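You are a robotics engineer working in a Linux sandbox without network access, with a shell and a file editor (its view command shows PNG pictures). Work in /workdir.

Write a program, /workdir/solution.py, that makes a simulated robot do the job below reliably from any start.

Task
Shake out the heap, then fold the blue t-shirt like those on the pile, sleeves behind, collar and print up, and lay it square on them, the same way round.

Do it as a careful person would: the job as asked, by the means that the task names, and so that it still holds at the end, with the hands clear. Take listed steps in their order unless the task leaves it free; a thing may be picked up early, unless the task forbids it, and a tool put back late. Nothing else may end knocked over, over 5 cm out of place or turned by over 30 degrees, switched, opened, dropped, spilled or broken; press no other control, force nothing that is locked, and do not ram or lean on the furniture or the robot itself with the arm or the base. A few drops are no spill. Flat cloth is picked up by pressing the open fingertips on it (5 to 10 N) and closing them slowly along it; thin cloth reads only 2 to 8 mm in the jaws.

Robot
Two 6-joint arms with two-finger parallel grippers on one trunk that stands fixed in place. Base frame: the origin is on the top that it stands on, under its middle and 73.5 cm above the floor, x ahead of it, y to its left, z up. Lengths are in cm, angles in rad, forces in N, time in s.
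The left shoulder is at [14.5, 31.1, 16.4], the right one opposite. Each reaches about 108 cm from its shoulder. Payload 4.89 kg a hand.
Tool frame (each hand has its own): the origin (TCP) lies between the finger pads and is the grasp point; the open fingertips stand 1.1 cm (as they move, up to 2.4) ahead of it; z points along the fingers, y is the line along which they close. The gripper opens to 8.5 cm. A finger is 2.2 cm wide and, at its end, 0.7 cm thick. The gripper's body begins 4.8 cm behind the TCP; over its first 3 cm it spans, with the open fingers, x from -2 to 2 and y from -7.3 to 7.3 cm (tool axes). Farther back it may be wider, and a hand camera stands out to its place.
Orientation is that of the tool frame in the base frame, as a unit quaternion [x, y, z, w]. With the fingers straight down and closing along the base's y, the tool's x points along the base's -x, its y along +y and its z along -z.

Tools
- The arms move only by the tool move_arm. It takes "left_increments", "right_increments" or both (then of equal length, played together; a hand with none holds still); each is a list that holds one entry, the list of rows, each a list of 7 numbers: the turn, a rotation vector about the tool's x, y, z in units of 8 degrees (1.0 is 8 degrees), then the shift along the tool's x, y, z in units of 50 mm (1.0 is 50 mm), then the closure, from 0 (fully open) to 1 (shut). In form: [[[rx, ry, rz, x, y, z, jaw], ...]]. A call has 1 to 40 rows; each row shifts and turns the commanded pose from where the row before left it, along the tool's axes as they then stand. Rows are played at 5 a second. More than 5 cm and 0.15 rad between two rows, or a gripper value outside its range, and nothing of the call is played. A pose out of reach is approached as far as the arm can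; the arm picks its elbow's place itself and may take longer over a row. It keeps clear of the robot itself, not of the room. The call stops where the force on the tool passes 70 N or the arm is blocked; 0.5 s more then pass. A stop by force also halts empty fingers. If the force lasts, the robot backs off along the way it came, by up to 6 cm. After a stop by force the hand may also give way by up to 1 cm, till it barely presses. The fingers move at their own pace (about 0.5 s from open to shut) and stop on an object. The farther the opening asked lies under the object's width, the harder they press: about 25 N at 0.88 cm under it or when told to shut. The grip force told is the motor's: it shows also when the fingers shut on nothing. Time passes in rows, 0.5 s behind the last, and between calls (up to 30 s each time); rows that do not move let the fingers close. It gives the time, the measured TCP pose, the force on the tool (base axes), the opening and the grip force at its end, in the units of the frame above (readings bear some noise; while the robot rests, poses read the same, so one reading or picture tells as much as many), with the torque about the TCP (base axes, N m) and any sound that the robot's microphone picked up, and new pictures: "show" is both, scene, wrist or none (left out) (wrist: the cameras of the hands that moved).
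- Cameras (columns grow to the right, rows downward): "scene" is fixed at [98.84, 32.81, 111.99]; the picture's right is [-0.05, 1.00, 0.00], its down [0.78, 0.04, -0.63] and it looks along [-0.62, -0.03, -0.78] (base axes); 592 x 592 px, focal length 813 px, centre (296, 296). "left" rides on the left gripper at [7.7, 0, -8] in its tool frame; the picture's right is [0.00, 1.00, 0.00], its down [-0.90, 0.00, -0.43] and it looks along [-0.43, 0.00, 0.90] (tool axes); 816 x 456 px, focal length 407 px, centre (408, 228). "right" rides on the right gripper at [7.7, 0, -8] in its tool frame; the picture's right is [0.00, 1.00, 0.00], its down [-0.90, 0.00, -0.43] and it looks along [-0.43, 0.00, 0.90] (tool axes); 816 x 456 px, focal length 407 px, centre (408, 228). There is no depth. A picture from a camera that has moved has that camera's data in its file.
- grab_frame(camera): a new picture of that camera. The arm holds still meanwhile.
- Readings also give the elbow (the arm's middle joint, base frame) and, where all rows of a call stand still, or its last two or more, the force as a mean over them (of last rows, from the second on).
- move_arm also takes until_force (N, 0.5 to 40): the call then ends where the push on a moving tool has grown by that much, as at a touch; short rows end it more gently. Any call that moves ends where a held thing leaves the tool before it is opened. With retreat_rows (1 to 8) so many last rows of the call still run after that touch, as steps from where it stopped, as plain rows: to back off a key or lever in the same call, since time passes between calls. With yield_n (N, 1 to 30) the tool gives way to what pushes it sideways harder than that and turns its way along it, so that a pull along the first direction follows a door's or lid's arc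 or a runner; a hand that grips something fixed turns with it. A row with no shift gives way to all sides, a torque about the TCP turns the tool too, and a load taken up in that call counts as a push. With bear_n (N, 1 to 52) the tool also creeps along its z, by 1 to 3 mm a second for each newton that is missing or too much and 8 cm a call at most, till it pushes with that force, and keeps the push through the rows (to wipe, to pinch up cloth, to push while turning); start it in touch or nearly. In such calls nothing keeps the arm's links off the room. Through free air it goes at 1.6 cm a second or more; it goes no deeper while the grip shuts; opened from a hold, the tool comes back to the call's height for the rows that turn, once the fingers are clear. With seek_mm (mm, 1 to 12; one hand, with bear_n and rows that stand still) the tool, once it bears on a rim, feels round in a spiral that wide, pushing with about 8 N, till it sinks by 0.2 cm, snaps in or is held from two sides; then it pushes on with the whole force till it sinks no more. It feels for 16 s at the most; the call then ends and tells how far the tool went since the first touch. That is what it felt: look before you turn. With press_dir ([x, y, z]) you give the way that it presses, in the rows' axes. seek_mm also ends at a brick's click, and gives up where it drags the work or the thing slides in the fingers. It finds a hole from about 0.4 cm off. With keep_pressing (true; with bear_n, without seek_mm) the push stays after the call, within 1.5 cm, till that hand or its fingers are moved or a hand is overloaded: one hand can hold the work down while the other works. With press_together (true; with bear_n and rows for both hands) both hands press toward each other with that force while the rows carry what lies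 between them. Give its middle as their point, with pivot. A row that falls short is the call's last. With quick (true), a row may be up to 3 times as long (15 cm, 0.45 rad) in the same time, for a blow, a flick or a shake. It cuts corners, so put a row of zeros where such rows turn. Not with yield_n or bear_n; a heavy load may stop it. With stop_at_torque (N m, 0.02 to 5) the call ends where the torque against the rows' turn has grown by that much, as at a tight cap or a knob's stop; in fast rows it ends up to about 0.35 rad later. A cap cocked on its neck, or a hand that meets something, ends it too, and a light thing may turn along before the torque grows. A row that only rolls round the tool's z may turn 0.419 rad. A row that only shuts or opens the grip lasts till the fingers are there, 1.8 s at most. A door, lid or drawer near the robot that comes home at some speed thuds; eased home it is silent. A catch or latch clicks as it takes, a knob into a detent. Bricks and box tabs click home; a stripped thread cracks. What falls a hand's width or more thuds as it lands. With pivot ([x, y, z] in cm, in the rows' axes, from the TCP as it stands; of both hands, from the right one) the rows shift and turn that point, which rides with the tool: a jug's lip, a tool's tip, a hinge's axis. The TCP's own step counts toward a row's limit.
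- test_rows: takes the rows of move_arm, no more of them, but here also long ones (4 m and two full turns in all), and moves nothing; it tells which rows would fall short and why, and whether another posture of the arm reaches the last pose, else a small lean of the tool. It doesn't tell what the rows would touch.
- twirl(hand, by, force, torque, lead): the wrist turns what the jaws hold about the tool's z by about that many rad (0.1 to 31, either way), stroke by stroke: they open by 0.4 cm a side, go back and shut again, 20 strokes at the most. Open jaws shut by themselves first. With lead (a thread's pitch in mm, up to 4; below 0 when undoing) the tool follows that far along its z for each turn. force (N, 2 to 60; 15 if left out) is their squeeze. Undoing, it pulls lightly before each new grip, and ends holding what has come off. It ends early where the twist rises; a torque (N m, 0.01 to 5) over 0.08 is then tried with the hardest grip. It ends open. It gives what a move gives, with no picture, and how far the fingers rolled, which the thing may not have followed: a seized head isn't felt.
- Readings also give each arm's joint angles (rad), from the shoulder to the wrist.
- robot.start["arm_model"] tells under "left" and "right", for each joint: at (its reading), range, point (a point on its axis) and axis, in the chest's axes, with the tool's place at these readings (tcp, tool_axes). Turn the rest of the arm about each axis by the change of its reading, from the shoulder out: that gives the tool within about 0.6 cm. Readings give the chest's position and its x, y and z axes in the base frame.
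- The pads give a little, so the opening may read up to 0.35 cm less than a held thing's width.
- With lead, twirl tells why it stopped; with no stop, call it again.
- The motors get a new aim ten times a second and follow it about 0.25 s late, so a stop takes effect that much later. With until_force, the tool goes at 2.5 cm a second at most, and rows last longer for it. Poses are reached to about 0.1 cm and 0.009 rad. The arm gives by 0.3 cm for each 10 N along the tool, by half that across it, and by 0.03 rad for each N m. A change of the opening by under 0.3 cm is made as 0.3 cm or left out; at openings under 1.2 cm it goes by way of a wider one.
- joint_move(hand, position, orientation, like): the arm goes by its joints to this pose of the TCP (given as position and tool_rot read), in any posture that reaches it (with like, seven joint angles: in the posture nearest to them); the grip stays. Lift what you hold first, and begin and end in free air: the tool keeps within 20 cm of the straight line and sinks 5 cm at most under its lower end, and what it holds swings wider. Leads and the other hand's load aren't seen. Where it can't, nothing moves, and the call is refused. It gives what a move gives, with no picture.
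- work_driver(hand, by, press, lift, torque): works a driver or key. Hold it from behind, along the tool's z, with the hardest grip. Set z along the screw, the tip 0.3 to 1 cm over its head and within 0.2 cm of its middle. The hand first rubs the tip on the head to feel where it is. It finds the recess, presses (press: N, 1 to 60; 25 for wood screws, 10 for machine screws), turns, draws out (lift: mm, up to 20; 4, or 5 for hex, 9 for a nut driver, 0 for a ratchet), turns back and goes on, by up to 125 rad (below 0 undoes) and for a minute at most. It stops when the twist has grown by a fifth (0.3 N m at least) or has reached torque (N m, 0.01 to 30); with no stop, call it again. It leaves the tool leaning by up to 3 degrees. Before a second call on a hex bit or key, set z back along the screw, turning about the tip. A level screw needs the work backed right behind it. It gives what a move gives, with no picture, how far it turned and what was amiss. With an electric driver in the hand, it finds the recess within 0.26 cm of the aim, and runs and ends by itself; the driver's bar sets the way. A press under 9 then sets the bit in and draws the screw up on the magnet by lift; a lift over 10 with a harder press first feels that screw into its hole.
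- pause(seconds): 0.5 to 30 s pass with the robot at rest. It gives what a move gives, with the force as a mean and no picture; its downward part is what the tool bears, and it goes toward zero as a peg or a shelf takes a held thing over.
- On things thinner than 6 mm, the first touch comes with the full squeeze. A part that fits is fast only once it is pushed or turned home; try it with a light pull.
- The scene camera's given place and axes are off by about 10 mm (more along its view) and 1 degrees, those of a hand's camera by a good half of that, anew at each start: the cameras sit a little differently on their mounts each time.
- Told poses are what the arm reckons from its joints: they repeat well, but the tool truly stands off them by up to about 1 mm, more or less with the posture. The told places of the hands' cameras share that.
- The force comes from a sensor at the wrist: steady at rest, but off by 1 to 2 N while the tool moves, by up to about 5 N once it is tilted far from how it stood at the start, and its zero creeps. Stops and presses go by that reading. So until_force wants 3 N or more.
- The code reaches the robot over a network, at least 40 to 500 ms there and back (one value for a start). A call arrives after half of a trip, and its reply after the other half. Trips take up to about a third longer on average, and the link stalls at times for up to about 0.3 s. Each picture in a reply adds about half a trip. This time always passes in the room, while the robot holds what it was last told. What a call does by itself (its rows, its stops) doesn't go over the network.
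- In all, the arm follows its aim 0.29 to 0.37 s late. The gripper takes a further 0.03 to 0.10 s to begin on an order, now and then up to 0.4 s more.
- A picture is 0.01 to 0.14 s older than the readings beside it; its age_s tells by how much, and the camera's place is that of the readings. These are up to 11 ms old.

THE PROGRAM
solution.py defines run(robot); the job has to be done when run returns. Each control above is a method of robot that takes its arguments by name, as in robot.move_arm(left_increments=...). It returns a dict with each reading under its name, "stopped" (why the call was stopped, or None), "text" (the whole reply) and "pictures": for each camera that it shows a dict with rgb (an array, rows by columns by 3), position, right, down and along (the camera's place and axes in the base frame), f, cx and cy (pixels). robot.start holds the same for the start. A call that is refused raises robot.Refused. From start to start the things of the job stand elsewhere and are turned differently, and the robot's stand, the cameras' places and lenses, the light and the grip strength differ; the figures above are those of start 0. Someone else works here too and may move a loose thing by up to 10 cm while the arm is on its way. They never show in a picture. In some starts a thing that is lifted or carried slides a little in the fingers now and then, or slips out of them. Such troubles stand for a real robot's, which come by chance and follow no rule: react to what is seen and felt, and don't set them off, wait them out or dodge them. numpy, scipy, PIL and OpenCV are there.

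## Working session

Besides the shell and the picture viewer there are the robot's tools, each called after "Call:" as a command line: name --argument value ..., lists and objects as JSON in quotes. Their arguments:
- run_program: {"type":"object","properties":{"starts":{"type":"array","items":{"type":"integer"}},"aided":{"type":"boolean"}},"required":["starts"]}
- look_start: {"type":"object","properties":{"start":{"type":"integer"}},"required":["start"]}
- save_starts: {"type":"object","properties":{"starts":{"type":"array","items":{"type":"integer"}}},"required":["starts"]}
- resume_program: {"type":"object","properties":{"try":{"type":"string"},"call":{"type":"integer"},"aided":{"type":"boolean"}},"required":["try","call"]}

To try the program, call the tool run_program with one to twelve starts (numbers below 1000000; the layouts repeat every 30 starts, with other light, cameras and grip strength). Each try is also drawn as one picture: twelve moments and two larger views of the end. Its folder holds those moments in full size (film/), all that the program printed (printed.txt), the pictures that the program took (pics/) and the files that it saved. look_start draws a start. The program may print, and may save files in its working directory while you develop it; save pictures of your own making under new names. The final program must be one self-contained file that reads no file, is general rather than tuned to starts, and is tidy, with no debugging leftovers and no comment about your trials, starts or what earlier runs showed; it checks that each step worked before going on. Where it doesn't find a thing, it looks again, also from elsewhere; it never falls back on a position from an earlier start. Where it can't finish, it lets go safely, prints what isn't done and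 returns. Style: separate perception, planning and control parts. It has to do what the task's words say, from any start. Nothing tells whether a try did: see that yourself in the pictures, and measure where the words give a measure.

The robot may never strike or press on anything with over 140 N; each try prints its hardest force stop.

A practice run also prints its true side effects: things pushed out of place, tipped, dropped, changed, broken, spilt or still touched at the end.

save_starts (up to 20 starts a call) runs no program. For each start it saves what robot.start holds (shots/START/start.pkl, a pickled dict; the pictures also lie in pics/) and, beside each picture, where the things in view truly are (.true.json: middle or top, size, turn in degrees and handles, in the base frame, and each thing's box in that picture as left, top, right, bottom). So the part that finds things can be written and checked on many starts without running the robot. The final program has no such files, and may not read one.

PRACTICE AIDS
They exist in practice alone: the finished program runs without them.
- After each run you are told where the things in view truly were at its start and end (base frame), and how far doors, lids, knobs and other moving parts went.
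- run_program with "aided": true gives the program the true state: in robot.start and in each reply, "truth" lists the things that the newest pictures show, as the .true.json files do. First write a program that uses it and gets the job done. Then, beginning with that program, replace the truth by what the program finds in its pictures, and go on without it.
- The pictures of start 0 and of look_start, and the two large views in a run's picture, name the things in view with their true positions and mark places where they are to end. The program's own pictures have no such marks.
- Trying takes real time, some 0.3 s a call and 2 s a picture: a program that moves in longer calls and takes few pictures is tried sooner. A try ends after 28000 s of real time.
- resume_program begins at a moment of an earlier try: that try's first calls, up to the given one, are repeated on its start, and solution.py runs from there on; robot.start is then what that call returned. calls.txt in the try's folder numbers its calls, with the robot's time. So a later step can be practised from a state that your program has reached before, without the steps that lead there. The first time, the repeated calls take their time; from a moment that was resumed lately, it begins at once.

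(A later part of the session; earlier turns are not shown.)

```bash
cd /workdir; ls; ls dev; wc -l dev/p*.py; cat dev/build.sh; cat dev/p0*.py dev/p1_see.py
```

```text
dev
pics
runs
shots
solution.py
start0
base0.py
build.sh
cam.py
dbg.py
dry.py
e1.py
e2.py
e2b.py
e3.py
e4.py
ehelp.py
fake.py
fin.py
fin2.py
lib.py
lim.py
looks.py
mont.py
om.py
p0_head.py
p1_old.txt
p1_see.py
p2_arm.py
p3_plan.py
p4_ctl.py
p5_job.py
seq.py
x1.py
x2.py
x3.py
   55 dev/p0_head.py
  424 dev/p1_see.py
  320 dev/p2_arm.py
  178 dev/p3_plan.py
  116 dev/p4_ctl.py
  239 dev/p5_job.py
 1332 total
#!/bin/bash
cd /workdir/dev; cat p0_head.py p1_see.py p2_arm.py $(ls p3_*.py 2>/dev/null) p4_ctl.py $(ls p5_*.py 2>/dev/null) > lib.py; cat lib.py "$@" > ../solution.py
"""Shake out a heaped t-shirt, fold it like those on the pile and lay it on them.

Lengths are in cm and angles in rad, in the robot's base frame.
"""
from dataclasses import dataclass, replace
from itertools import combinations, permutations, product

import cv2
import numpy as np
from scipy import ndimage
from scipy.optimize import least_squares, minimize
from scipy.spatial.transform import Rotation

HANDS = ("left", "right")
DEG = np.pi / 180
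UP = np.array([0.0, 0.0, 1.0])


class Setback(Exception):
    """A step did not work; the job may still be done another way."""


class NoWay(Setback):
    """The arms cannot get there."""


def unit(v):
    v = np.asarray(v, float)
    return v / (np.linalg.norm(v, axis=-1, keepdims=True) + 1e-12)


def wrap(angle):
    return (angle + np.pi) % (2 * np.pi) - np.pi


def heading(v):
    return float(np.arctan2(v[1], v[0]))


def direction(angle):
    return np.array([np.cos(angle), np.sin(angle)])


def across(v):
    """The flat vector v turned a quarter to the left."""
    return np.array([-v[1], v[0]])


def at(xy, z):
    return np.array([xy[0], xy[1], z], float)


def other(hand):
    return "left" if hand == "right" else "right"


# ======================================================================================
# Perception
# ======================================================================================

CAMERA_PLACE = np.array([7.7, 0.0, -8.0])                                           # in the tool frame
CAMERA_AXES = np.array([[0, 1, 0], [-0.9027, 0, -0.4302], [-0.4302, 0, 0.9027]]).T  # right, down, along
OPEN_FINGERTIPS = np.array([[1.4, -3.8, 1.1], [1.4, 3.8, 1.1]])                     # their corners, with a margin
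MOUNT_SPREAD = np.array([0.6, 0.6, 0.6, 0.012, 0.012, 0.012])                       # of a camera's place and axes
HEM, SHIRT_LENGTH = 32.0, 45.0       # of the shirt when it lies flat
PRINT_RISE = 1.1                     # how much nearer to the collar end its print lies than the pile's
BACK_LIMIT = -24.0                   # the arms stay in front of this
SCALE = 5                            # cells of a top view in a cm
CORNER = np.array([-4.0, -72.0])     # where its first cell lies
CELLS = np.stack(np.mgrid[:76 * SCALE, :156 * SCALE], -1) / SCALE + CORNER


@dataclass
class Room:
    """The table's front edge and the walls behind and left of the robot."""
    front: float
    left: float
    back: float


class Picture:
    """A picture with its camera; mount is the error of the camera's told place and axes."""

    def __init__(self, data, mount=np.zeros(6)):
        self.data = data
        axes = np.column_stack([data["right"], data["down"], data["along"]])
        self.place = np.asarray(data["position"], float) + axes @ mount[:3]
        self.axes = axes @ Rotation.from_rotvec(mount[3:]).as_matrix()
        self.f, self.centre = data["f"], np.array([data["cx"], data["cy"]]) - 0.5
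        fingertips = (OPEN_FINGERTIPS - CAMERA_PLACE) @ CAMERA_AXES - mount[:3]
        self.fingertips = self.f * fingertips[:, :2] / fingertips[:, 2:] + self.centre

    def pixels(self, points):
        local = (points - self.place) @ self.axes
        return self.f * local[..., :2] / np.maximum(local[..., 2:], 1e-3) + self.centre

    def on_level(self, pixels, z):
        """Where the rays through these pixels meet the level z."""
        flat = (np.asarray(pixels, float) - self.centre) / self.f
        rays = np.concatenate([flat, np.ones_like(flat[..., :1])], -1) @ self.axes.T
        return (self.place + rays * (z - self.place[2]) / rays[..., 2:])[..., :2]

    def redrawn(self, points):
        """The picture's colours at a grid of points in space, and which of them it shows."""
        rgb = np.asarray(self.data["rgb"], np.float32)
        pixels = self.pixels(points).astype(np.float32)
        shown = (pixels > 1).all(-1) & (pixels < np.array(rgb.shape[1::-1]) - 2).all(-1)
        return cv2.remap(cv2.GaussianBlur(rgb, (0, 0), 0.6), pixels, None, cv2.INTER_LINEAR), shown


def blueness(rgb):
    """High on the shirts, low on wood and print, and much the same in light and shade."""
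    return np.log((2 * rgb[..., 2] + 16) / (rgb[..., 0] + rgb[..., 1] + 16))


def disc(radius):
    size = 2 * int(round(radius * SCALE)) + 1
    return cv2.getStructuringElement(cv2.MORPH_ELLIPSE, (size, size))


def opened(mask, radius):
    return cv2.morphologyEx(mask.astype(np.uint8), cv2.MORPH_OPEN, disc(radius)) > 0


def grown(mask, radius):
    return cv2.dilate(mask.astype(np.uint8), disc(radius)) > 0


def pieces(mask, least):
    """The connected parts of a mask with at least that area, the largest first."""
    labels = ndimage.label(mask)[0]
    areas = np.bincount(labels.ravel())[1:] / SCALE ** 2
    return [labels == k + 1 for k in np.argsort(-areas) if areas[k] >= least]


def sample(field, points):
    """A top view's values at these places."""
    cells = np.moveaxis((np.asarray(points, float) - CORNER) * SCALE, -1, 0)
    return ndimage.map_coordinates(field, cells.reshape(2, -1), order=1, mode="nearest").reshape(cells.shape[1:])


class TopView:
    """A hand's picture redrawn as a top view of the level z; blue is 0 on the table and 1 on cloth."""

    def __init__(self, picture, z):
        points = np.dstack([CELLS, np.full(CELLS.shape[:2], z)])
        self.picture, self.z = picture, z
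        self.rgb, shown = picture.redrawn(points)
        columns, rows = np.moveaxis(picture.pixels(points), -1, 0)
        (left, tips), (right, _) = picture.fingertips
        self.shown = shown & ((rows < tips) | ((columns > left) & (columns < right)))
        for base, height in product(BASES.values(), np.linspace(0, SHOULDER_Z + 6, 4)):
            reach = 7.5 if height < SHOULDER_Z / 2 else 9 + SIDESTEP
            around = self.on_level(height) - base
            self.shown &= (np.linalg.norm(around, axis=-1) > reach) | (around[..., 0] > 9)
        blue = cv2.GaussianBlur(blueness(self.rgb), (0, 0), 0.8)
        values = blue[self.shown & (CELLS[..., 0] > 10) & (CELLS[..., 0] < 50)]
        table, most = np.percentile(values, [20, 98])
        self.contrast = np.median(values[values > table + 0.8 * (most - table)]) - table
        self.blue = (blue - table) / max(self.contrast, 0.4)

    def on_level(self, z):
        """Where the ray to each cell passes the level z."""
        eye = self.picture.place
        return eye[:2] + (CELLS - eye[:2]) * (eye[2] - z) / (eye[2] - self.z)

    def cloth(self):
        """The cells that show cloth, with the print filled in."""
        sure = opened(self.shown & (self.blue > 0.8), 0.4)
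        return ndimage.binary_fill_holes(sure | (grown(sure, 0.2) & (self.blue > 0.5)))

    def marks(self, mask):
        """The patches of print within a mask of cloth: the place, strength of colour and area of each."""
        inside = cv2.erode(mask.astype(np.uint8), disc(0.6)) > 0
        if not inside.any():
            return np.zeros((0, 4))
        lack = np.where(inside, np.median(self.blue[inside]) - self.blue, 0)
        marks = []
        for patch in pieces(lack > 0.2, 0.7):
            weights = lack[patch] - 0.2
            if patch.sum() < 12 * SCALE ** 2 and weights.max() > 0.1:
                marks.append([*np.average(CELLS[patch], 0, weights), lack[patch].max(), patch.sum() / SCALE ** 2])
        return np.array(marks).reshape(-1, 4)


class Blob:
    """A piece of cloth as it shows from above."""

    def __init__(self, mask):
        self.mask, self.points = mask, CELLS[mask]
        self.area, self.centre = mask.sum() / SCALE ** 2, self.points.mean(0)
        inside, outside = (cv2.distanceTransform(m.astype(np.uint8), cv2.DIST_L2, 5) for m in (mask, ~mask))
        self.depth = (inside - outside - np.where(mask, 0.5, -0.5)) / SCALE       # how far inside the outline

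    def nearest(self, point, margin):
        """The nearest place that lies that far inside."""
        points = CELLS[self.depth >= min(margin, self.depth.max())]
        return points[np.argmin(np.linalg.norm(points - point, axis=1))]

    def edge(self, start, way):
        """Where a line from start leaves the cloth."""
        line = start + np.arange(0, 70, 0.1)[:, None] * way
        return line[np.argmax(sample(self.depth, line) < 0)]


@dataclass
class Frame:
    """A place and heading on the table; its first axis runs down a shirt, from the collar on."""
    origin: np.ndarray
    angle: float

    @property
    def axes(self):
        return np.array([direction(self.angle), across(direction(self.angle))])

    def outer(self, local):
        return self.origin + np.asarray(local, float) @ self.axes

    def inner(self, points):
        return (np.asarray(points, float) - self.origin) @ self.axes.T


@dataclass
class Match:
    """A known print as found among marks: its frame, the pairs (known, found) and their mean misfit."""
    frame: Frame
    pairs: np.ndarray
    misfit: float


def match_print(known, marks):
    """The best way to lay the known print on the marks, or None."""
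    if len(marks) < 4:
        return None
    a, b = known[:, 0] + 1j * known[:, 1], marks[:, 0] + 1j * marks[:, 1]
    i, j, k, m = np.array([(*p, *q) for p in combinations(range(len(a)), 2) for q in permutations(range(len(b)), 2)]).T
    alike = np.abs(np.abs(a[j] - a[i]) - np.abs(b[m] - b[k])) < 1.2
    if not alike.any():
        return None
    i, j, k, m = i[alike], j[alike], k[alike], m[alike]
    turns = np.exp(1j * np.angle((b[m] - b[k]) / (a[j] - a[i])))
    laid = turns[:, None] * (a - (a[i] + a[j])[:, None] / 2) + (b[k] + b[m])[:, None] / 2
    gaps = np.abs(laid[..., None] - b)
    costs = np.minimum(gaps ** 2 / 2 + (3 * np.log(known[:, 2:3] / marks[:, 2])) ** 2, 1.5).min(-1).sum(-1)
    gaps = gaps[np.argmin(costs)]
    pairs = np.array([(n, row.argmin()) for n, row in enumerate(gaps) if row.min() < 1.4])
    if len(pairs) < 4:
        return None
    a, b = a[pairs[:, 0]], b[pairs[:, 1]]
    turn = np.exp(1j * np.angle(((b - b.mean()) * (a - a.mean()).conj()).sum()))
    origin = b.mean() - turn * a.mean()
    return Match(Frame(np.array([origin.real, origin.imag]), float(np.angle(turn))), pairs,
                 float(np.abs(turn * a + origin - b).mean()))


@dataclass
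class Pile:
    """The folded shirts: their middle and heading, half their length and width, their top, and their print."""
    frame: Frame
    half: np.ndarray
    top: float
    marks: np.ndarray

    def covers(self, points, margin):
        return (np.abs(self.frame.inner(points)) < self.half + margin).all(-1)


def printed_cloth(view):
    """The piece of cloth in view that shows the most print, and the print's marks."""
    found = [(mask, view.marks(mask)) for mask in pieces(view.cloth(), 100)]
    return max(found, key=lambda piece: len(piece[1]), default=(None, []))


def find_pile(view):
    """The pile as a box round a printed piece of cloth; the print lies off its middle, away from the collar."""
    mask, marks = printed_cloth(view)
    if len(marks) < 6:
        return None
    points = CELLS[opened(mask, 1.0)]
    angle = heading(marks[:, :2].mean(0) - points.mean(0))
    frames = [Frame(points.mean(0), angle + turn) for turn in np.arange(-45, 45, 0.5) * DEG]
    frame = min(frames, key=lambda f: np.ptp(np.percentile(f.inner(points[::3]), [1, 99], axis=0), axis=0).prod())
    places = marks[:, 0] + 1j * marks[:, 1]
    steps = (places[:, None] - places)[np.triu_indices(len(places), 1)]
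    steps = steps[np.abs(steps) < 1.3 * np.abs(steps).min()]
    askew = wrap(np.angle((steps ** 4).sum()) - 4 * frame.angle) / 4          # the print's rows run square to the shirt
    frame = Frame(frame.origin, frame.angle + (askew if abs(askew) < 5 * DEG else 0))
    low, high = np.percentile(frame.inner(points), [0.05, 99.95], axis=0)
    frame = Frame(frame.outer((low + high) / 2), frame.angle)
    return Pile(frame, (high - low) / 2, view.z, np.column_stack([frame.inner(marks[:, :2]), marks[:, 2:]]))


def calibrate(pictures, pile):
    """The mount error that makes views of the pile's print agree, the print's height and what misfit is left."""
    sightings = []
    for data in pictures:
        view = TopView(Picture(data), pile.top)
        marks = printed_cloth(view)[1]
        match = match_print(pile.marks, marks)
        if match is not None and len(match.pairs) >= 6:
            found = np.array([at(mark, view.z) for mark in marks[match.pairs[:, 1]]])
            sightings.append((data, match.pairs[:, 0], view.picture.pixels(found)))
    if len(sightings) < 3:
        return None

    def errors(guess):
        mount, top, places = guess[:6], guess[6], guess[7:].reshape(-1, 2)
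        misses = [(Picture(data, mount).on_level(pixels, top) - places[which]).ravel()
                  for data, which, pixels in sightings]
        return np.concatenate([*misses, 0.06 * mount / MOUNT_SPREAD])

    fit = least_squares(errors, np.concatenate([np.zeros(6), [pile.top], pile.frame.outer(pile.marks[:, :2]).ravel()]))
    return fit.x[:6], float(fit.x[6]), float(np.sqrt(np.mean(fit.fun[:-6] ** 2)))


def find_room(view):
    """The table's wood gives way to the floor's redder wood in front, and to the pale wall on the left."""
    xs, ys, band = CELLS[:, 0, 0], CELLS[0, :, 1], 2 * SCALE
    redness = np.log((view.rgb[..., 0] + 8) / (view.rgb[..., 1] + 8))
    wood = view.shown & (view.blue < 0.25)
    steps = np.zeros(len(xs))
    for row in np.flatnonzero((xs > 40) & (xs < xs[-band - 1])):
        columns = wood[row - band:row + band].all(0)
        if columns.sum() > 10 * SCALE:
            steps[row] = np.median(redness[row:row + band, columns].mean(0) - redness[row - band:row, columns].mean(0))
    strip = (xs > 20) & (xs < 40)
    table = wood[strip].mean(0) > 0.3
    if np.abs(steps).max() < 0.03 or not table.any():
        return None
    return Room(float(xs[np.argmax(np.abs(steps))]), float(ys[table].max()), BACK_LIMIT)


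class Shirt(Blob):
    """The shirt as it lies on the table; frame is where its print puts the pile's outline, if it shows in full."""

    def __init__(self, view, mask, pile, room):
        super().__init__(mask)
        self.view, self.marks = view, view.marks(mask)
        match = match_print(pile.marks, self.marks)
        whole = match is not None and len(match.pairs) >= len(pile.marks) - 1 and match.misfit < 0.45
        self.frame = match.frame if whole else None
        overhang = grown(mask & (CELLS[..., 0] > room.front - 0.4), 3.5)
        self.cut = grown(mask, 0.6) & ~view.shown & (CELLS[..., 0] < room.front)
        self.grippable = (self.depth >= 1.0) & (CELLS[..., 0] < room.front - 1.5) & ~overhang

    def tips(self):
        """The places for a pinch that stand out farthest, all the way round."""
        points = CELLS[self.grippable]
        if not len(points):
            return points
        return points[np.unique(np.argmax(points @ direction(np.arange(0, 360, 10) * DEG), axis=0))]

    def reach(self, down, side, way):
        """How far the cloth goes in the print's frame, along one of its axes from the given place."""
        return float(self.frame.inner(self.edge(self.frame.outer([down, side]), way @ self.frame.axes)) @ np.abs(way))


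def find_shirt(view, pile, room):
    """The largest piece of cloth beside the pile, or None."""
    mask = view.cloth() & (CELLS[..., 0] > 6) & (CELLS[..., 0] < room.front + 6) & (CELLS[..., 1] < room.left)
    for height in (0, pile.top / 2, pile.top):
        mask &= ~pile.covers(view.on_level(height), 1.2)
    found = pieces(opened(mask, 0.4), 60)
    return Shirt(view, found[0], pile, room) if found else None


def dark_lines(view, mask, fine, wide):
    """How much darker each cell is than the cloth around it; fine and wide are the two scales compared."""
    weight = mask.astype(np.float32)
    light = np.log(view.rgb[..., 2] + 8) * weight
    near, around = (cv2.GaussianBlur(light, (0, 0), s * SCALE) / (cv2.GaussianBlur(weight, (0, 0), s * SCALE) + 1e-4)
                    for s in (fine, wide))
    return (around - near) * weight


def find_hem(shirt, room, by_shape=True, laid=None):
    """The ends of a straight edge as long as the hem, or None.

    The hem is known by the line of stitches along it, by ending where its corners were just laid or, with
    by_shape, as a square end far from the print.
    """
    lines = dark_lines(shirt.view, shirt.depth > 0.3, 0.14, 0.5)
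    grain = 1.5 * np.median(np.abs(lines[shirt.depth > 1]))
    contour = max(cv2.findContours(shirt.mask.astype(np.uint8), cv2.RETR_EXTERNAL, cv2.CHAIN_APPROX_NONE)[0], key=len)
    corners = cv2.approxPolyDP(contour, 0.7 * SCALE, True)[:, 0, ::-1] / SCALE + CORNER
    best, best_score = None, 0.0
    for a, b in permutations(corners[corners[:, 0] < room.front - 0.8], 2):
        length, along = np.linalg.norm(b - a), unit(b - a)
        if not 0.75 * HEM < length < 1.1 * HEM:
            continue
        inward = across(along)
        grid = (a + np.arange(1.5, length - 1.5, 0.2)[:, None, None] * along
                + np.arange(-3.5, 3.5, 0.1)[:, None] * inward)
        covered = sample(shirt.depth, grid) > 0
        if covered[:, 0].any() or not covered[:, -1].all():
            continue
        edge = ndimage.gaussian_filter1d(grid[np.arange(len(grid)), covered.argmax(1)], 5, axis=0, mode="nearest")
        band = ndimage.uniform_filter1d(sample(lines, edge[:, None] + np.arange(0.8, 2.8, 0.1)[:, None] * inward), 10, 0)
        stitched = np.mean(band.max(1) > 2.5 * grain)
        widths = np.array([[(shirt.edge((a + b) / 2 + depth * inward, way) - corner) @ way
                            for corner, way in ((a, -along), (b, along))] for depth in (4, 8, 12)])
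        square = np.abs(widths).max() < 3.2 and np.all((shirt.marks[:, :2] - a) @ inward > 15)
        known = laid is not None and np.linalg.norm(np.array([a, b])[:, None] - laid, axis=-1).min(0).max() < 5
        if known or (stitched > 0.7 and length > 0.82 * HEM) or (square and by_shape):
            bulge = np.abs((edge - a) @ inward).mean()
            score = length * (2 + stitched + square + 2 * known) - 2 * np.abs(widths).sum() - 10 * bulge
            if score > best_score:
                best, best_score = (a, b), score
    return best


DOWN, SIDEWAYS = np.array([1.0, 0.0]), np.array([0.0, 1.0])       # in a shirt's frame


def creases(view, mask, frame, pile):
    """The area of creases and of loose edges on the chest, between the collar and the lower fold."""
    local = frame.inner(CELLS)
    plain = cv2.erode(mask.astype(np.uint8), disc(0.6)) > 0
    printed = (np.abs(local - pile.marks[:, :2].mean(0)) < np.ptp(pile.marks[:, :2], axis=0) / 2 + 2.5).all(-1)
    plain &= ~grown(printed & (view.blue < np.median(view.blue[plain]) - 0.13), 0.4)
    chest = (np.abs(local - [3.0, 0]) < pile.half - [4.2, 0.8]).all(-1)
    return sum(piece.sum() for piece in pieces(chest & (dark_lines(view, plain, 0.25, 1.0) > 0.08), 0.5)) / SCALE ** 2


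def chest_is_smooth(shirt, pile):
    """Whether the print and the collar show, and neither sleeve has fallen across the chest."""
    if shirt.frame is None or creases(shirt.view, shirt.mask, shirt.frame, pile) > 4:
        return False
    tops = np.array([shirt.reach(0, share * pile.half[1], -DOWN) for share in (-1, -0.5, 0, 0.5, 1)]) + pile.half[0]
    arms = [sign * shirt.reach(0, 0, sign * SIDEWAYS) for sign in (1, -1)]
    return bool(tops.min() > -2.0 and tops[1:4].max() < 2.7 and tops.max() < 4.2 and min(arms) > HEM / 2 - 2.5)


def lies_flat(shirt, pile):
    """Whether the shirt lies open and face up, with its sides where they belong."""
    if not chest_is_smooth(shirt, pile):
        return False
    sides = np.array([[sign * shirt.reach(pile.half[0] + down, 0, sign * SIDEWAYS) for sign in (1, -1)]
                      for down in (0.5, 3, 5.5)])
    return bool(np.abs(sides - HEM / 2).max() < 1.8)


def lies_halved(shirt, pile):
    """Whether the shirt lies face up with a straight fold where the pile's shirts have theirs."""
    if not chest_is_smooth(shirt, pile):
        return False
    fold = np.array([shirt.reach(0, share * pile.half[1], DOWN) for share in (-1.4, -1, 0, 1, 1.4)]) - pile.half[0]
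    under = min(shirt.reach(0, sign * 1.6 * pile.half[1], -DOWN) for sign in (1, -1)) + pile.half[0]
    return bool(fold.min() > -1.2 and fold.max() < 2.6 and np.ptp(fold) < 2.2 and under > -1.5)


def fault_on_pile(view, pile):
    """What is wrong with the shirt that was laid on the pile, or None."""
    mask = max(pieces(opened(view.cloth(), 0.4), 100), key=lambda piece: pile.covers(CELLS[piece], 0).sum(), default=None)
    if mask is None:
        return "it does not show"
    if not pile.covers(CELLS[opened(mask, 0.8)], 2.2).all():
        return "it sticks out"
    marks = view.marks(mask)
    match = match_print(pile.marks, marks)
    if match is None or len(match.pairs) < len(pile.marks):
        return "its print does not show in full"
    shift = pile.frame.inner(match.frame.origin) + [PRINT_RISE, 0]
    if np.abs(shift).max() > 1.6 or abs(wrap(match.frame.angle - pile.frame.angle)) > 6 * DEG:
        return "it lies askew"
    sizes = marks[match.pairs[:, 1], 3] / pile.marks[match.pairs[:, 0], 3]
    if match.misfit > 0.35 or sizes.min() < 0.6 * np.median(sizes) or creases(view, mask, match.frame, pile) > 2.5:
        return "it is creased"
    return None


def shows_print(picture, left, right):
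    """Whether the print of a shirt that hangs by its hem from these two points faces this camera."""
    sideways, down = np.meshgrid(np.arange(-11, 11, 0.25), np.arange(16, 41, 0.25))
    rgb, shown = picture.redrawn((left + right) / 2 + sideways[..., None] * unit(left - right) - down[..., None] * UP)
    blue = cv2.GaussianBlur(blueness(rgb), (0, 0), 1)
    plain = shown & (blue > np.percentile(blue[shown], 75) - 0.15)
    spots = ndimage.binary_fill_holes(plain) & ~plain
    return len(pieces(spots & (blue < np.percentile(blue[shown], 75) - 0.25), 0.2)) >= 3
```

```bash
cd /workdir; cat dev/p2_arm.py
```

```text
# ======================================================================================
# Planning: arm poses and paths
# ======================================================================================

FINGERTIP = 2.3                      # from the TCP to the ends of the shut fingers
FULL_OPENING = 8.5
FINGERS_DOWN = Rotation.from_quat([0, 1, 0, 0])
BASES = {"left": np.array([6.0, 42.0]), "right": np.array([6.0, -42.0])}
SHOULDER_Z, UPPER_ARM, FOREARM, SIDESTEP, WRIST, HAND = 16.4, 42.5, 39.2, 13.4, 10.0, 24.2
JOINT_LOW = np.array([-2.85, -1.55, 0.30, -1.05, 0.30, -2.95])
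JOINT_HIGH = np.array([2.85, 1.85, 2.78, 4.65, 2.85, 2.95])
BALL_RADII = np.array([7, 6, 6.3, 6.6, 6.6, 5, 5, 5, 6.6, 6.6, 6.6, 4.2, 4.2, 4.2,
                       4.7, 4.7, 4.7, 4.7, 4.7, 4.3, 3.2, 3.2, 2.6, 1.8])
INNER_BALLS, SHOULDER_BALLS, LINK_BALLS, HAND_BALLS = slice(0, 9), slice(0, 8), slice(5, 19), slice(17, 24)
MAST = np.array([[4.0 - 0.2 * z, 0.0, z] for z in range(4, 100, 8)])
HOVER = 13.0                         # fingertips pass over cloth and pile at this height
APPROACH = 4.0                       # and come down on a pinch slowly from this one
CAREFUL = dict(step=4.6, turn=0.14)   # the longest rows with cloth in the hands
BRISK = dict(step=8.0, turn=0.30)     # and without
GENTLE = dict(step=2.0, turn=0.10)    # and where nothing may swing or bump
FRAMES = 6                           # checked poses on each leg of a route
LEANS = np.array([(a, b) for a in range(-80, 81, 10) for b in range(-80, 81, 10) if np.hypot(a, b) < 82]) * DEG


@dataclass
class Grip:
    """Where and how to pinch."""
    point: np.ndarray
    yaw: float
    slack: float                     # how far the hand's yaw may be off
    opening: float = 3.0


@dataclass
class Station:
    """A place of the line between the hands: its middle, height and heading, and a lean to wish for."""
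    middle: np.ndarray
    z: float
    angle: float = np.pi / 2
    lean: tuple = (0, 0)


@dataclass
class Pose:
    """Where the fingertips are, how the hand is turned and leaned, and its opening."""
    point: np.ndarray
    yaw: float                       # the jaws close along direction(yaw + 90 degrees)
    lean: np.ndarray                 # flat vector: the way the fingers point, times the angle
    opening: float
    free: bool = False               # whether the planner may choose another lean

    def rotation(self):
        tilt = Rotation.from_rotvec([self.lean[1], -self.lean[0], 0])
        return tilt * Rotation.from_rotvec([0, 0, self.yaw]) * FINGERS_DOWN

    def tcp(self):
        return self.point - self.rotation().apply([0, 0, FINGERTIP])

    def shifted(self, shift, free=False):
        return replace(self, point=self.point + shift, free=free)

    @staticmethod
    def of_tool(hand, tcp, rotation, opening=None):
        fingers = rotation.apply(UP)
        lean = unit(fingers[:2]) * np.arccos(np.clip(-fingers[2], -1, 1))
        upright = Rotation.from_rotvec([-lean[1], lean[0], 0]) * rotation
        point = tcp + FINGERTIP * fingers
        yaw = heading(-upright.apply([1, 0, 0]))
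        middle = neutral_yaw(hand, tcp - HAND * fingers)
        return Pose(point, middle + wrap(yaw - middle), lean, opening)


def neutral_yaw(hand, point):
    """The yaw that leaves the last joint in the middle of its range."""
    out = point[:2] - BASES[hand]
    offset = np.arcsin(min(1.0, SIDESTEP / np.linalg.norm(out)))
    return heading(out) + (offset if hand == "left" else -offset)


def postures(hand, poses):
    """Joint angles for these poses (elbow up), and balls that cover the arm in each."""
    mirror = np.array([1, 1 if hand == "right" else -1, 1.0])
    leans, yaws = np.array([p.lean for p in poses]), np.array([p.yaw for p in poses])
    tilts = Rotation.from_rotvec(np.column_stack([leans[:, 1], -leans[:, 0], 0 * yaws])).as_matrix()
    axes = tilts @ Rotation.from_rotvec(yaws[:, None] * UP).as_matrix() @ FINGERS_DOWN.as_matrix()
    x, y, z = (axes[:, :, k] * mirror for k in range(3))
    root = at(BASES["right"], SHOULDER_Z)
    tcp = np.array([p.point for p in poses]) * mirror - FINGERTIP * z - root
    wrist = tcp - HAND * z
    radius = np.hypot(wrist[:, 0], wrist[:, 1])
    pan = np.arctan2(wrist[:, 1], wrist[:, 0]) - np.arcsin(np.minimum(1, SIDESTEP / radius))
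    out = np.column_stack([np.cos(pan), np.sin(pan), 0 * pan])
    side = np.cross(UP, out)
    link = unit(np.cross(z, side))
    end = wrist - WRIST * link
    ahead = (end * out).sum(1)
    cosine = (ahead ** 2 + end[:, 2] ** 2 - UPPER_ARM ** 2 - FOREARM ** 2) / (2 * UPPER_ARM * FOREARM)
    bend = np.arccos(np.clip(cosine, -1, 1))
    lift = np.arctan2(ahead, end[:, 2]) - np.arctan2(FOREARM * np.sin(bend), UPPER_ARM + FOREARM * np.cos(bend))
    joints = np.column_stack([
        np.where(radius > SIDESTEP + 3, pan, np.inf), lift, bend,
        lift + bend - np.arctan2(-link[:, 2], (link * out).sum(1)),
        np.arccos(np.clip((z * side).sum(1), -1, 1)),
        np.arctan2((np.cross(x, link) * z).sum(1), -(link * x).sum(1))])
    elbow = UPPER_ARM * (np.sin(lift)[:, None] * out + np.cos(lift)[:, None] * UP)
    fore = end - SIDESTEP * side
    zero = 0 * side
    balls = [zero - 13 * UP, zero - 6 * UP, zero, 10 * side, 15.5 * side]
    balls += [SIDESTEP * side + k * elbow for k in (0.25, 0.5, 0.75)]
    balls += [elbow + k * side for k in (15.5, 8, -1)]
    balls += [elbow + k * (fore - elbow) for k in (0.25, 0.5, 0.75)]
    balls += [fore - side, fore + 6 * side, end, wrist - z, wrist + 6 * z, tcp - 12 * z,
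              tcp - 6 * z + 3.5 * y, tcp - 6 * z - 3.5 * y, tcp + 8.3 * x - 9 * z, tcp - z]
    return joints, (np.stack(balls, 1) + root) * mirror


def gap_between(balls, radii, others, other_radii):
    squares = (balls ** 2).sum(-1)[..., None] + (others ** 2).sum(-1)[..., None, :] - 2 * balls @ others.swapaxes(-1, -2)
    return (np.sqrt(np.abs(squares)) - radii[:, None] - other_radii).min(axis=(1, 2))


class Planner:
    """Finds hand poses and paths that keep the arms off the walls and each other."""

    def __init__(self, room):
        self.room = room

    def clearance(self, hand, poses, partner=None):
        """The least room (cm) that the arm has in each pose; negative where it has none."""
        joints, balls = postures(hand, poses)
        moving = balls[:, 3:]
        gaps = [np.minimum(joints - JOINT_LOW, JOINT_HIGH - joints).min(1) * 20,
                (moving[..., 0] - BALL_RADII[3:]).min(1) - self.room.back,
                self.room.left - (moving[..., 1] + BALL_RADII[3:]).max(1),
                (balls[:, LINK_BALLS, 2] - BALL_RADII[LINK_BALLS]).min(1) - 8,
                (balls[:, 19:23, 2] - BALL_RADII[19:23]).min(1) + 1,
                gap_between(balls[:, HAND_BALLS], BALL_RADII[HAND_BALLS],
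                            balls[:, INNER_BALLS], BALL_RADII[INNER_BALLS]) - 0.5,
                gap_between(moving, BALL_RADII[3:], MAST, np.full(len(MAST), 5.0))]
        if partner is not None:
            gaps.append(gap_between(balls, BALL_RADII, postures(other(hand), partner)[1], BALL_RADII) - 1.5)
        return np.min(gaps, axis=0)

    def best_of(self, hand, options, costs, partner=None, rises=(0,)):
        """The cheapest pose that is clear, also when the hands rise by that much, and what it costs."""
        room = np.min([self.clearance(hand, [pose.shifted(UP * rise) for pose in options],
                                      partner and [partner.shifted(UP * rise)]) for rise in rises], axis=0)
        costs = np.where(room > 0.3, costs + 0.12 * np.clip(4 - room, 0, 4) ** 2, np.inf)
        best = int(np.argmin(costs))
        if not np.isfinite(costs[best]):
            raise NoWay(f"the {hand} hand cannot reach {np.round(options[0].point)}")
        return options[best], float(costs[best])

    def is_clear(self, paths, now):
        for hand, path in paths.items():
            partner = paths.get(other(hand), [now[other(hand)]])
            start = self.clearance(hand, [now[hand]], [now[other(hand)]])[0]
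            if self.clearance(hand, path, partner).min() < min(-0.7, start - 0.5):
                return False
        return True

    def discomfort(self, hand, poses, partners, cloths):
        """What it costs that the arm has little room, or that its shoulder brushes hanging cloth."""
        room = self.clearance(hand, poses, partners)
        costs = 0.05 * np.clip(4 - room, 0, 30) ** 2 + 3 * np.clip(0.5 - room, 0, 30)
        if cloths:
            shoulders = postures(hand, poses)[1][:, SHOULDER_BALLS]
            costs += 0.1 * np.clip(1 - gap_between(shoulders, BALL_RADII[SHOULDER_BALLS], np.array(cloths), 0), 0, None)
        return costs

    def leaned(self, hand, frames, partners, cloths):
        """The frames with their free leans chosen for a smooth path that is clear and near the wishes."""
        if self.discomfort(hand, frames, partners, cloths)[1:].max() < 0.1:
            return frames
        choices = [frame.lean + LEANS[np.linalg.norm(frame.lean + LEANS, axis=1) < 82 * DEG] if frame.free
                   else frame.lean[None] for frame in frames]
        totals, came_from = np.zeros(1), []
        for k in range(1, len(frames)):
            options = [replace(frames[k], lean=lean) for lean in choices[k]]
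            costs = self.discomfort(hand, options, partners and partners[k:k + 1], cloths and cloths[k:k + 1])
            costs += 0.5 * np.linalg.norm(choices[k] - frames[k].lean, axis=1)
            steps = totals[:, None] + 6 * ((choices[k - 1][:, None] - choices[k]) ** 2).sum(-1)
            came_from.append(steps.argmin(0))
            totals = steps.min(0) + costs
        picks = [int(totals.argmin())]
        for links in came_from[::-1]:
            picks.insert(0, links[picks[0]])
        return [replace(frame, lean=leans[k]) for frame, leans, k in zip(frames, choices, picks)]

    def route(self, now, stops, step, turn, swing=False, hanging=False):
        """Rows of poses through a list of goals: straight, or swung round the arms' bases."""
        moving = [h for h in HANDS if any(h in stop for stop in stops)]
        wishes = {h: [now[h]] for h in HANDS}
        for stop in stops:
            for hand, frames in wishes.items():
                start, goal = frames[-1], stop.get(hand, frames[-1])
                frames += [replace(blend(hand, start, goal, k / FRAMES, swing), free=True) for k in range(1, FRAMES)]
                frames.append(goal)
        cloths = hanging and [np.array([(a.point + k * (b.point - a.point)) * [1, 1, height]
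                                        for k in np.linspace(0, 1, 8) for height in np.linspace(0, 1, 7)])
                              for a, b in zip(*wishes.values())]
        for order in (moving[::-1], moving)[:len(moving)]:
            frames = {h: wishes[h] for h in HANDS if h not in moving}
            for hand in (*order, *order)[:2 * len(order) - 1]:
                frames[hand] = self.leaned(hand, wishes[hand], frames.get(other(hand)), cloths)
            legs = [paced({h: frames[h][k:k + FRAMES + 1] for h in moving}, step, turn)
                    for k in range(0, FRAMES * len(stops), FRAMES)]
            paths = {h: [pose for leg in legs for pose in leg[h]] for h in moving}
            if self.is_clear(paths, now):
                return paths
        raise NoWay("no clear path")

    def travel(self, now, goals):
        """A route that takes empty hands up, across and down to their goals, together or in turn."""
        raised, over = ({h: p[h].shifted(UP * (HOVER - p[h].point[2]), free=True) if p[h].point[2] < HOVER else p[h]
                         for h in goals} for p in (now, goals))
        plans = [[over]] + [[{h: over[h]} for h in order if h in goals] for order in (HANDS, HANDS[::-1])]
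        plans += [[{h: resting_pose(h, now[h].opening) for h in goals}, over]]
        for plan in plans:
            stops = [raised] if any(now[h].point[2] < HOVER - 1 for h in goals) else []
            stops += plan + ([goals] if any(g.point[2] < HOVER for g in goals.values()) else [])
            try:
                return self.route(now, stops, swing=True, **BRISK)
            except NoWay:
                continue
        raise NoWay("no clear way for the hands")

    def pinch_pose(self, hand, grip, flip, partner=None):
        """A pose with both fingertips level on the grip's point, and what it costs."""
        options, costs = [], []
        middle = neutral_yaw(hand, grip.point)
        for off in np.arange(-6, 7) * 15 * DEG:
            if abs(off) <= grip.slack + 1e-6:
                yaw = middle + wrap(grip.yaw + flip - middle) + off
                for lean in np.arange(-40, 41, 10) * DEG:
                    options.append(Pose(grip.point, yaw, lean * direction(yaw), grip.opening))
                    costs.append(2.5 * abs(off) + 1.5 * abs(lean) + 0.2 * abs(yaw - middle))
        return self.best_of(hand, options, np.array(costs), partner, (0, APPROACH))

    def pinch_poses(self, grips):
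        """The ways in which one or both hands can take these grips, each with its cost."""
        ways = []
        for flips in product((0, np.pi), repeat=len(grips)):
            found = []
            for order in permutations(zip(grips, flips)):
                poses, total = {}, 0.0
                try:
                    for hand, flip in order:
                        poses[hand], cost = self.pinch_pose(hand, grips[hand], flip, poses.get(other(hand)))
                        total += cost
                except NoWay:
                    continue
                found.append((total, poses))
            ways += sorted(found, key=lambda way: way[0])[:1]
        return ways

    def viewpoint(self, eye, target, yaw, partner):
        """A pose of the left hand that looks at target from eye, or from as near to it as it reaches."""
        eye, shares = np.asarray(eye, float), np.linspace(0, 1, 21)
        within_reach = np.array([eye[0], 25.0, 0.7 * eye[2]])
        options = [camera_pose("left", eye + share * (within_reach - eye), target, yaw) for share in shares]
        return self.best_of("left", options, 5 * shares, partner)[0]


def resting_pose(hand, opening=FULL_OPENING):
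    """High over the table in front of the hand's own base."""
    return Pose(np.array([44.0, 32.0 if hand == "left" else -32.0, 38.0]), 0.0, np.zeros(2), opening)


def above(poses, height=APPROACH):
    return {hand: pose.shifted(UP * height) for hand, pose in poses.items()}


def blend(hand, a, b, share, swing=False):
    """The pose that share of the way from a to b."""
    point = a.point + share * (b.point - a.point)
    if swing:
        start, end = a.point[:2] - BASES[hand], b.point[:2] - BASES[hand]
        radius = np.linalg.norm(start) * (1 - share) + np.linalg.norm(end) * share
        point = at(BASES[hand] + radius * direction(heading(start) + share * wrap(heading(end) - heading(start))),
                   point[2])
    return Pose(point, a.yaw + share * (b.yaw - a.yaw), a.lean + share * (b.lean - a.lean),
                b.opening)


def through(poses, stations, span=None):
    """Goals that take the cloth, held by both hands in these poses, through the stations."""
    line = (poses["left"].point - poses["right"].point)[:2]
    half = (span or np.linalg.norm(line)) / 2
    middle, angle, stops = (poses["left"].point + poses["right"].point) / 2, heading(line), []
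    for station in stations:
        turn, shift = wrap(station.angle - angle), at(station.middle, station.z) - middle
        count = 1 + int(abs(turn) / (50 * DEG))
        for _ in range(count):
            middle, angle = middle + shift / count, angle + turn / count
            stops.append({h: Pose(middle + at(sign * half * direction(angle), 0), poses[h].yaw + angle - heading(line),
                                  np.array(station.lean, float), 0.0, True) for h, sign in zip(HANDS, (1, -1))})
    return stops


def paced(frames, step, turn):
    """Even rows along the frames of each hand, none longer than step or turning more than turn."""
    lengths = np.max([[max(np.linalg.norm(b.tcp() - a.tcp()) / step,
                           (a.rotation().inv() * b.rotation()).magnitude() / turn, 1e-6)
                       for a, b in zip(poses, poses[1:])] for poses in frames.values()], axis=0)
    marks = np.append(0, np.cumsum(lengths))
    places = np.interp(np.linspace(0, marks[-1], int(np.ceil(marks[-1])) + 1)[1:], marks, np.arange(len(marks)))
    places = [(min(int(place), len(lengths) - 1), place) for place in places]
    return {h: [blend(h, poses[k], poses[k + 1], place - k) for k, place in places] for h, poses in frames.items()}


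def camera_pose(hand, eye, target, yaw):
    """The pose that puts the hand's camera at eye, looking at target."""
    along = unit(np.asarray(target, float) - eye)
    right = unit(np.cross(along, at(-direction(yaw), 0)))
    axes = np.column_stack([right, np.cross(along, right), along]) @ CAMERA_AXES.T
    rotation = Rotation.from_matrix(axes)
    return Pose.of_tool(hand, np.asarray(eye, float) - rotation.apply(CAMERA_PLACE), rotation, FULL_OPENING)
```

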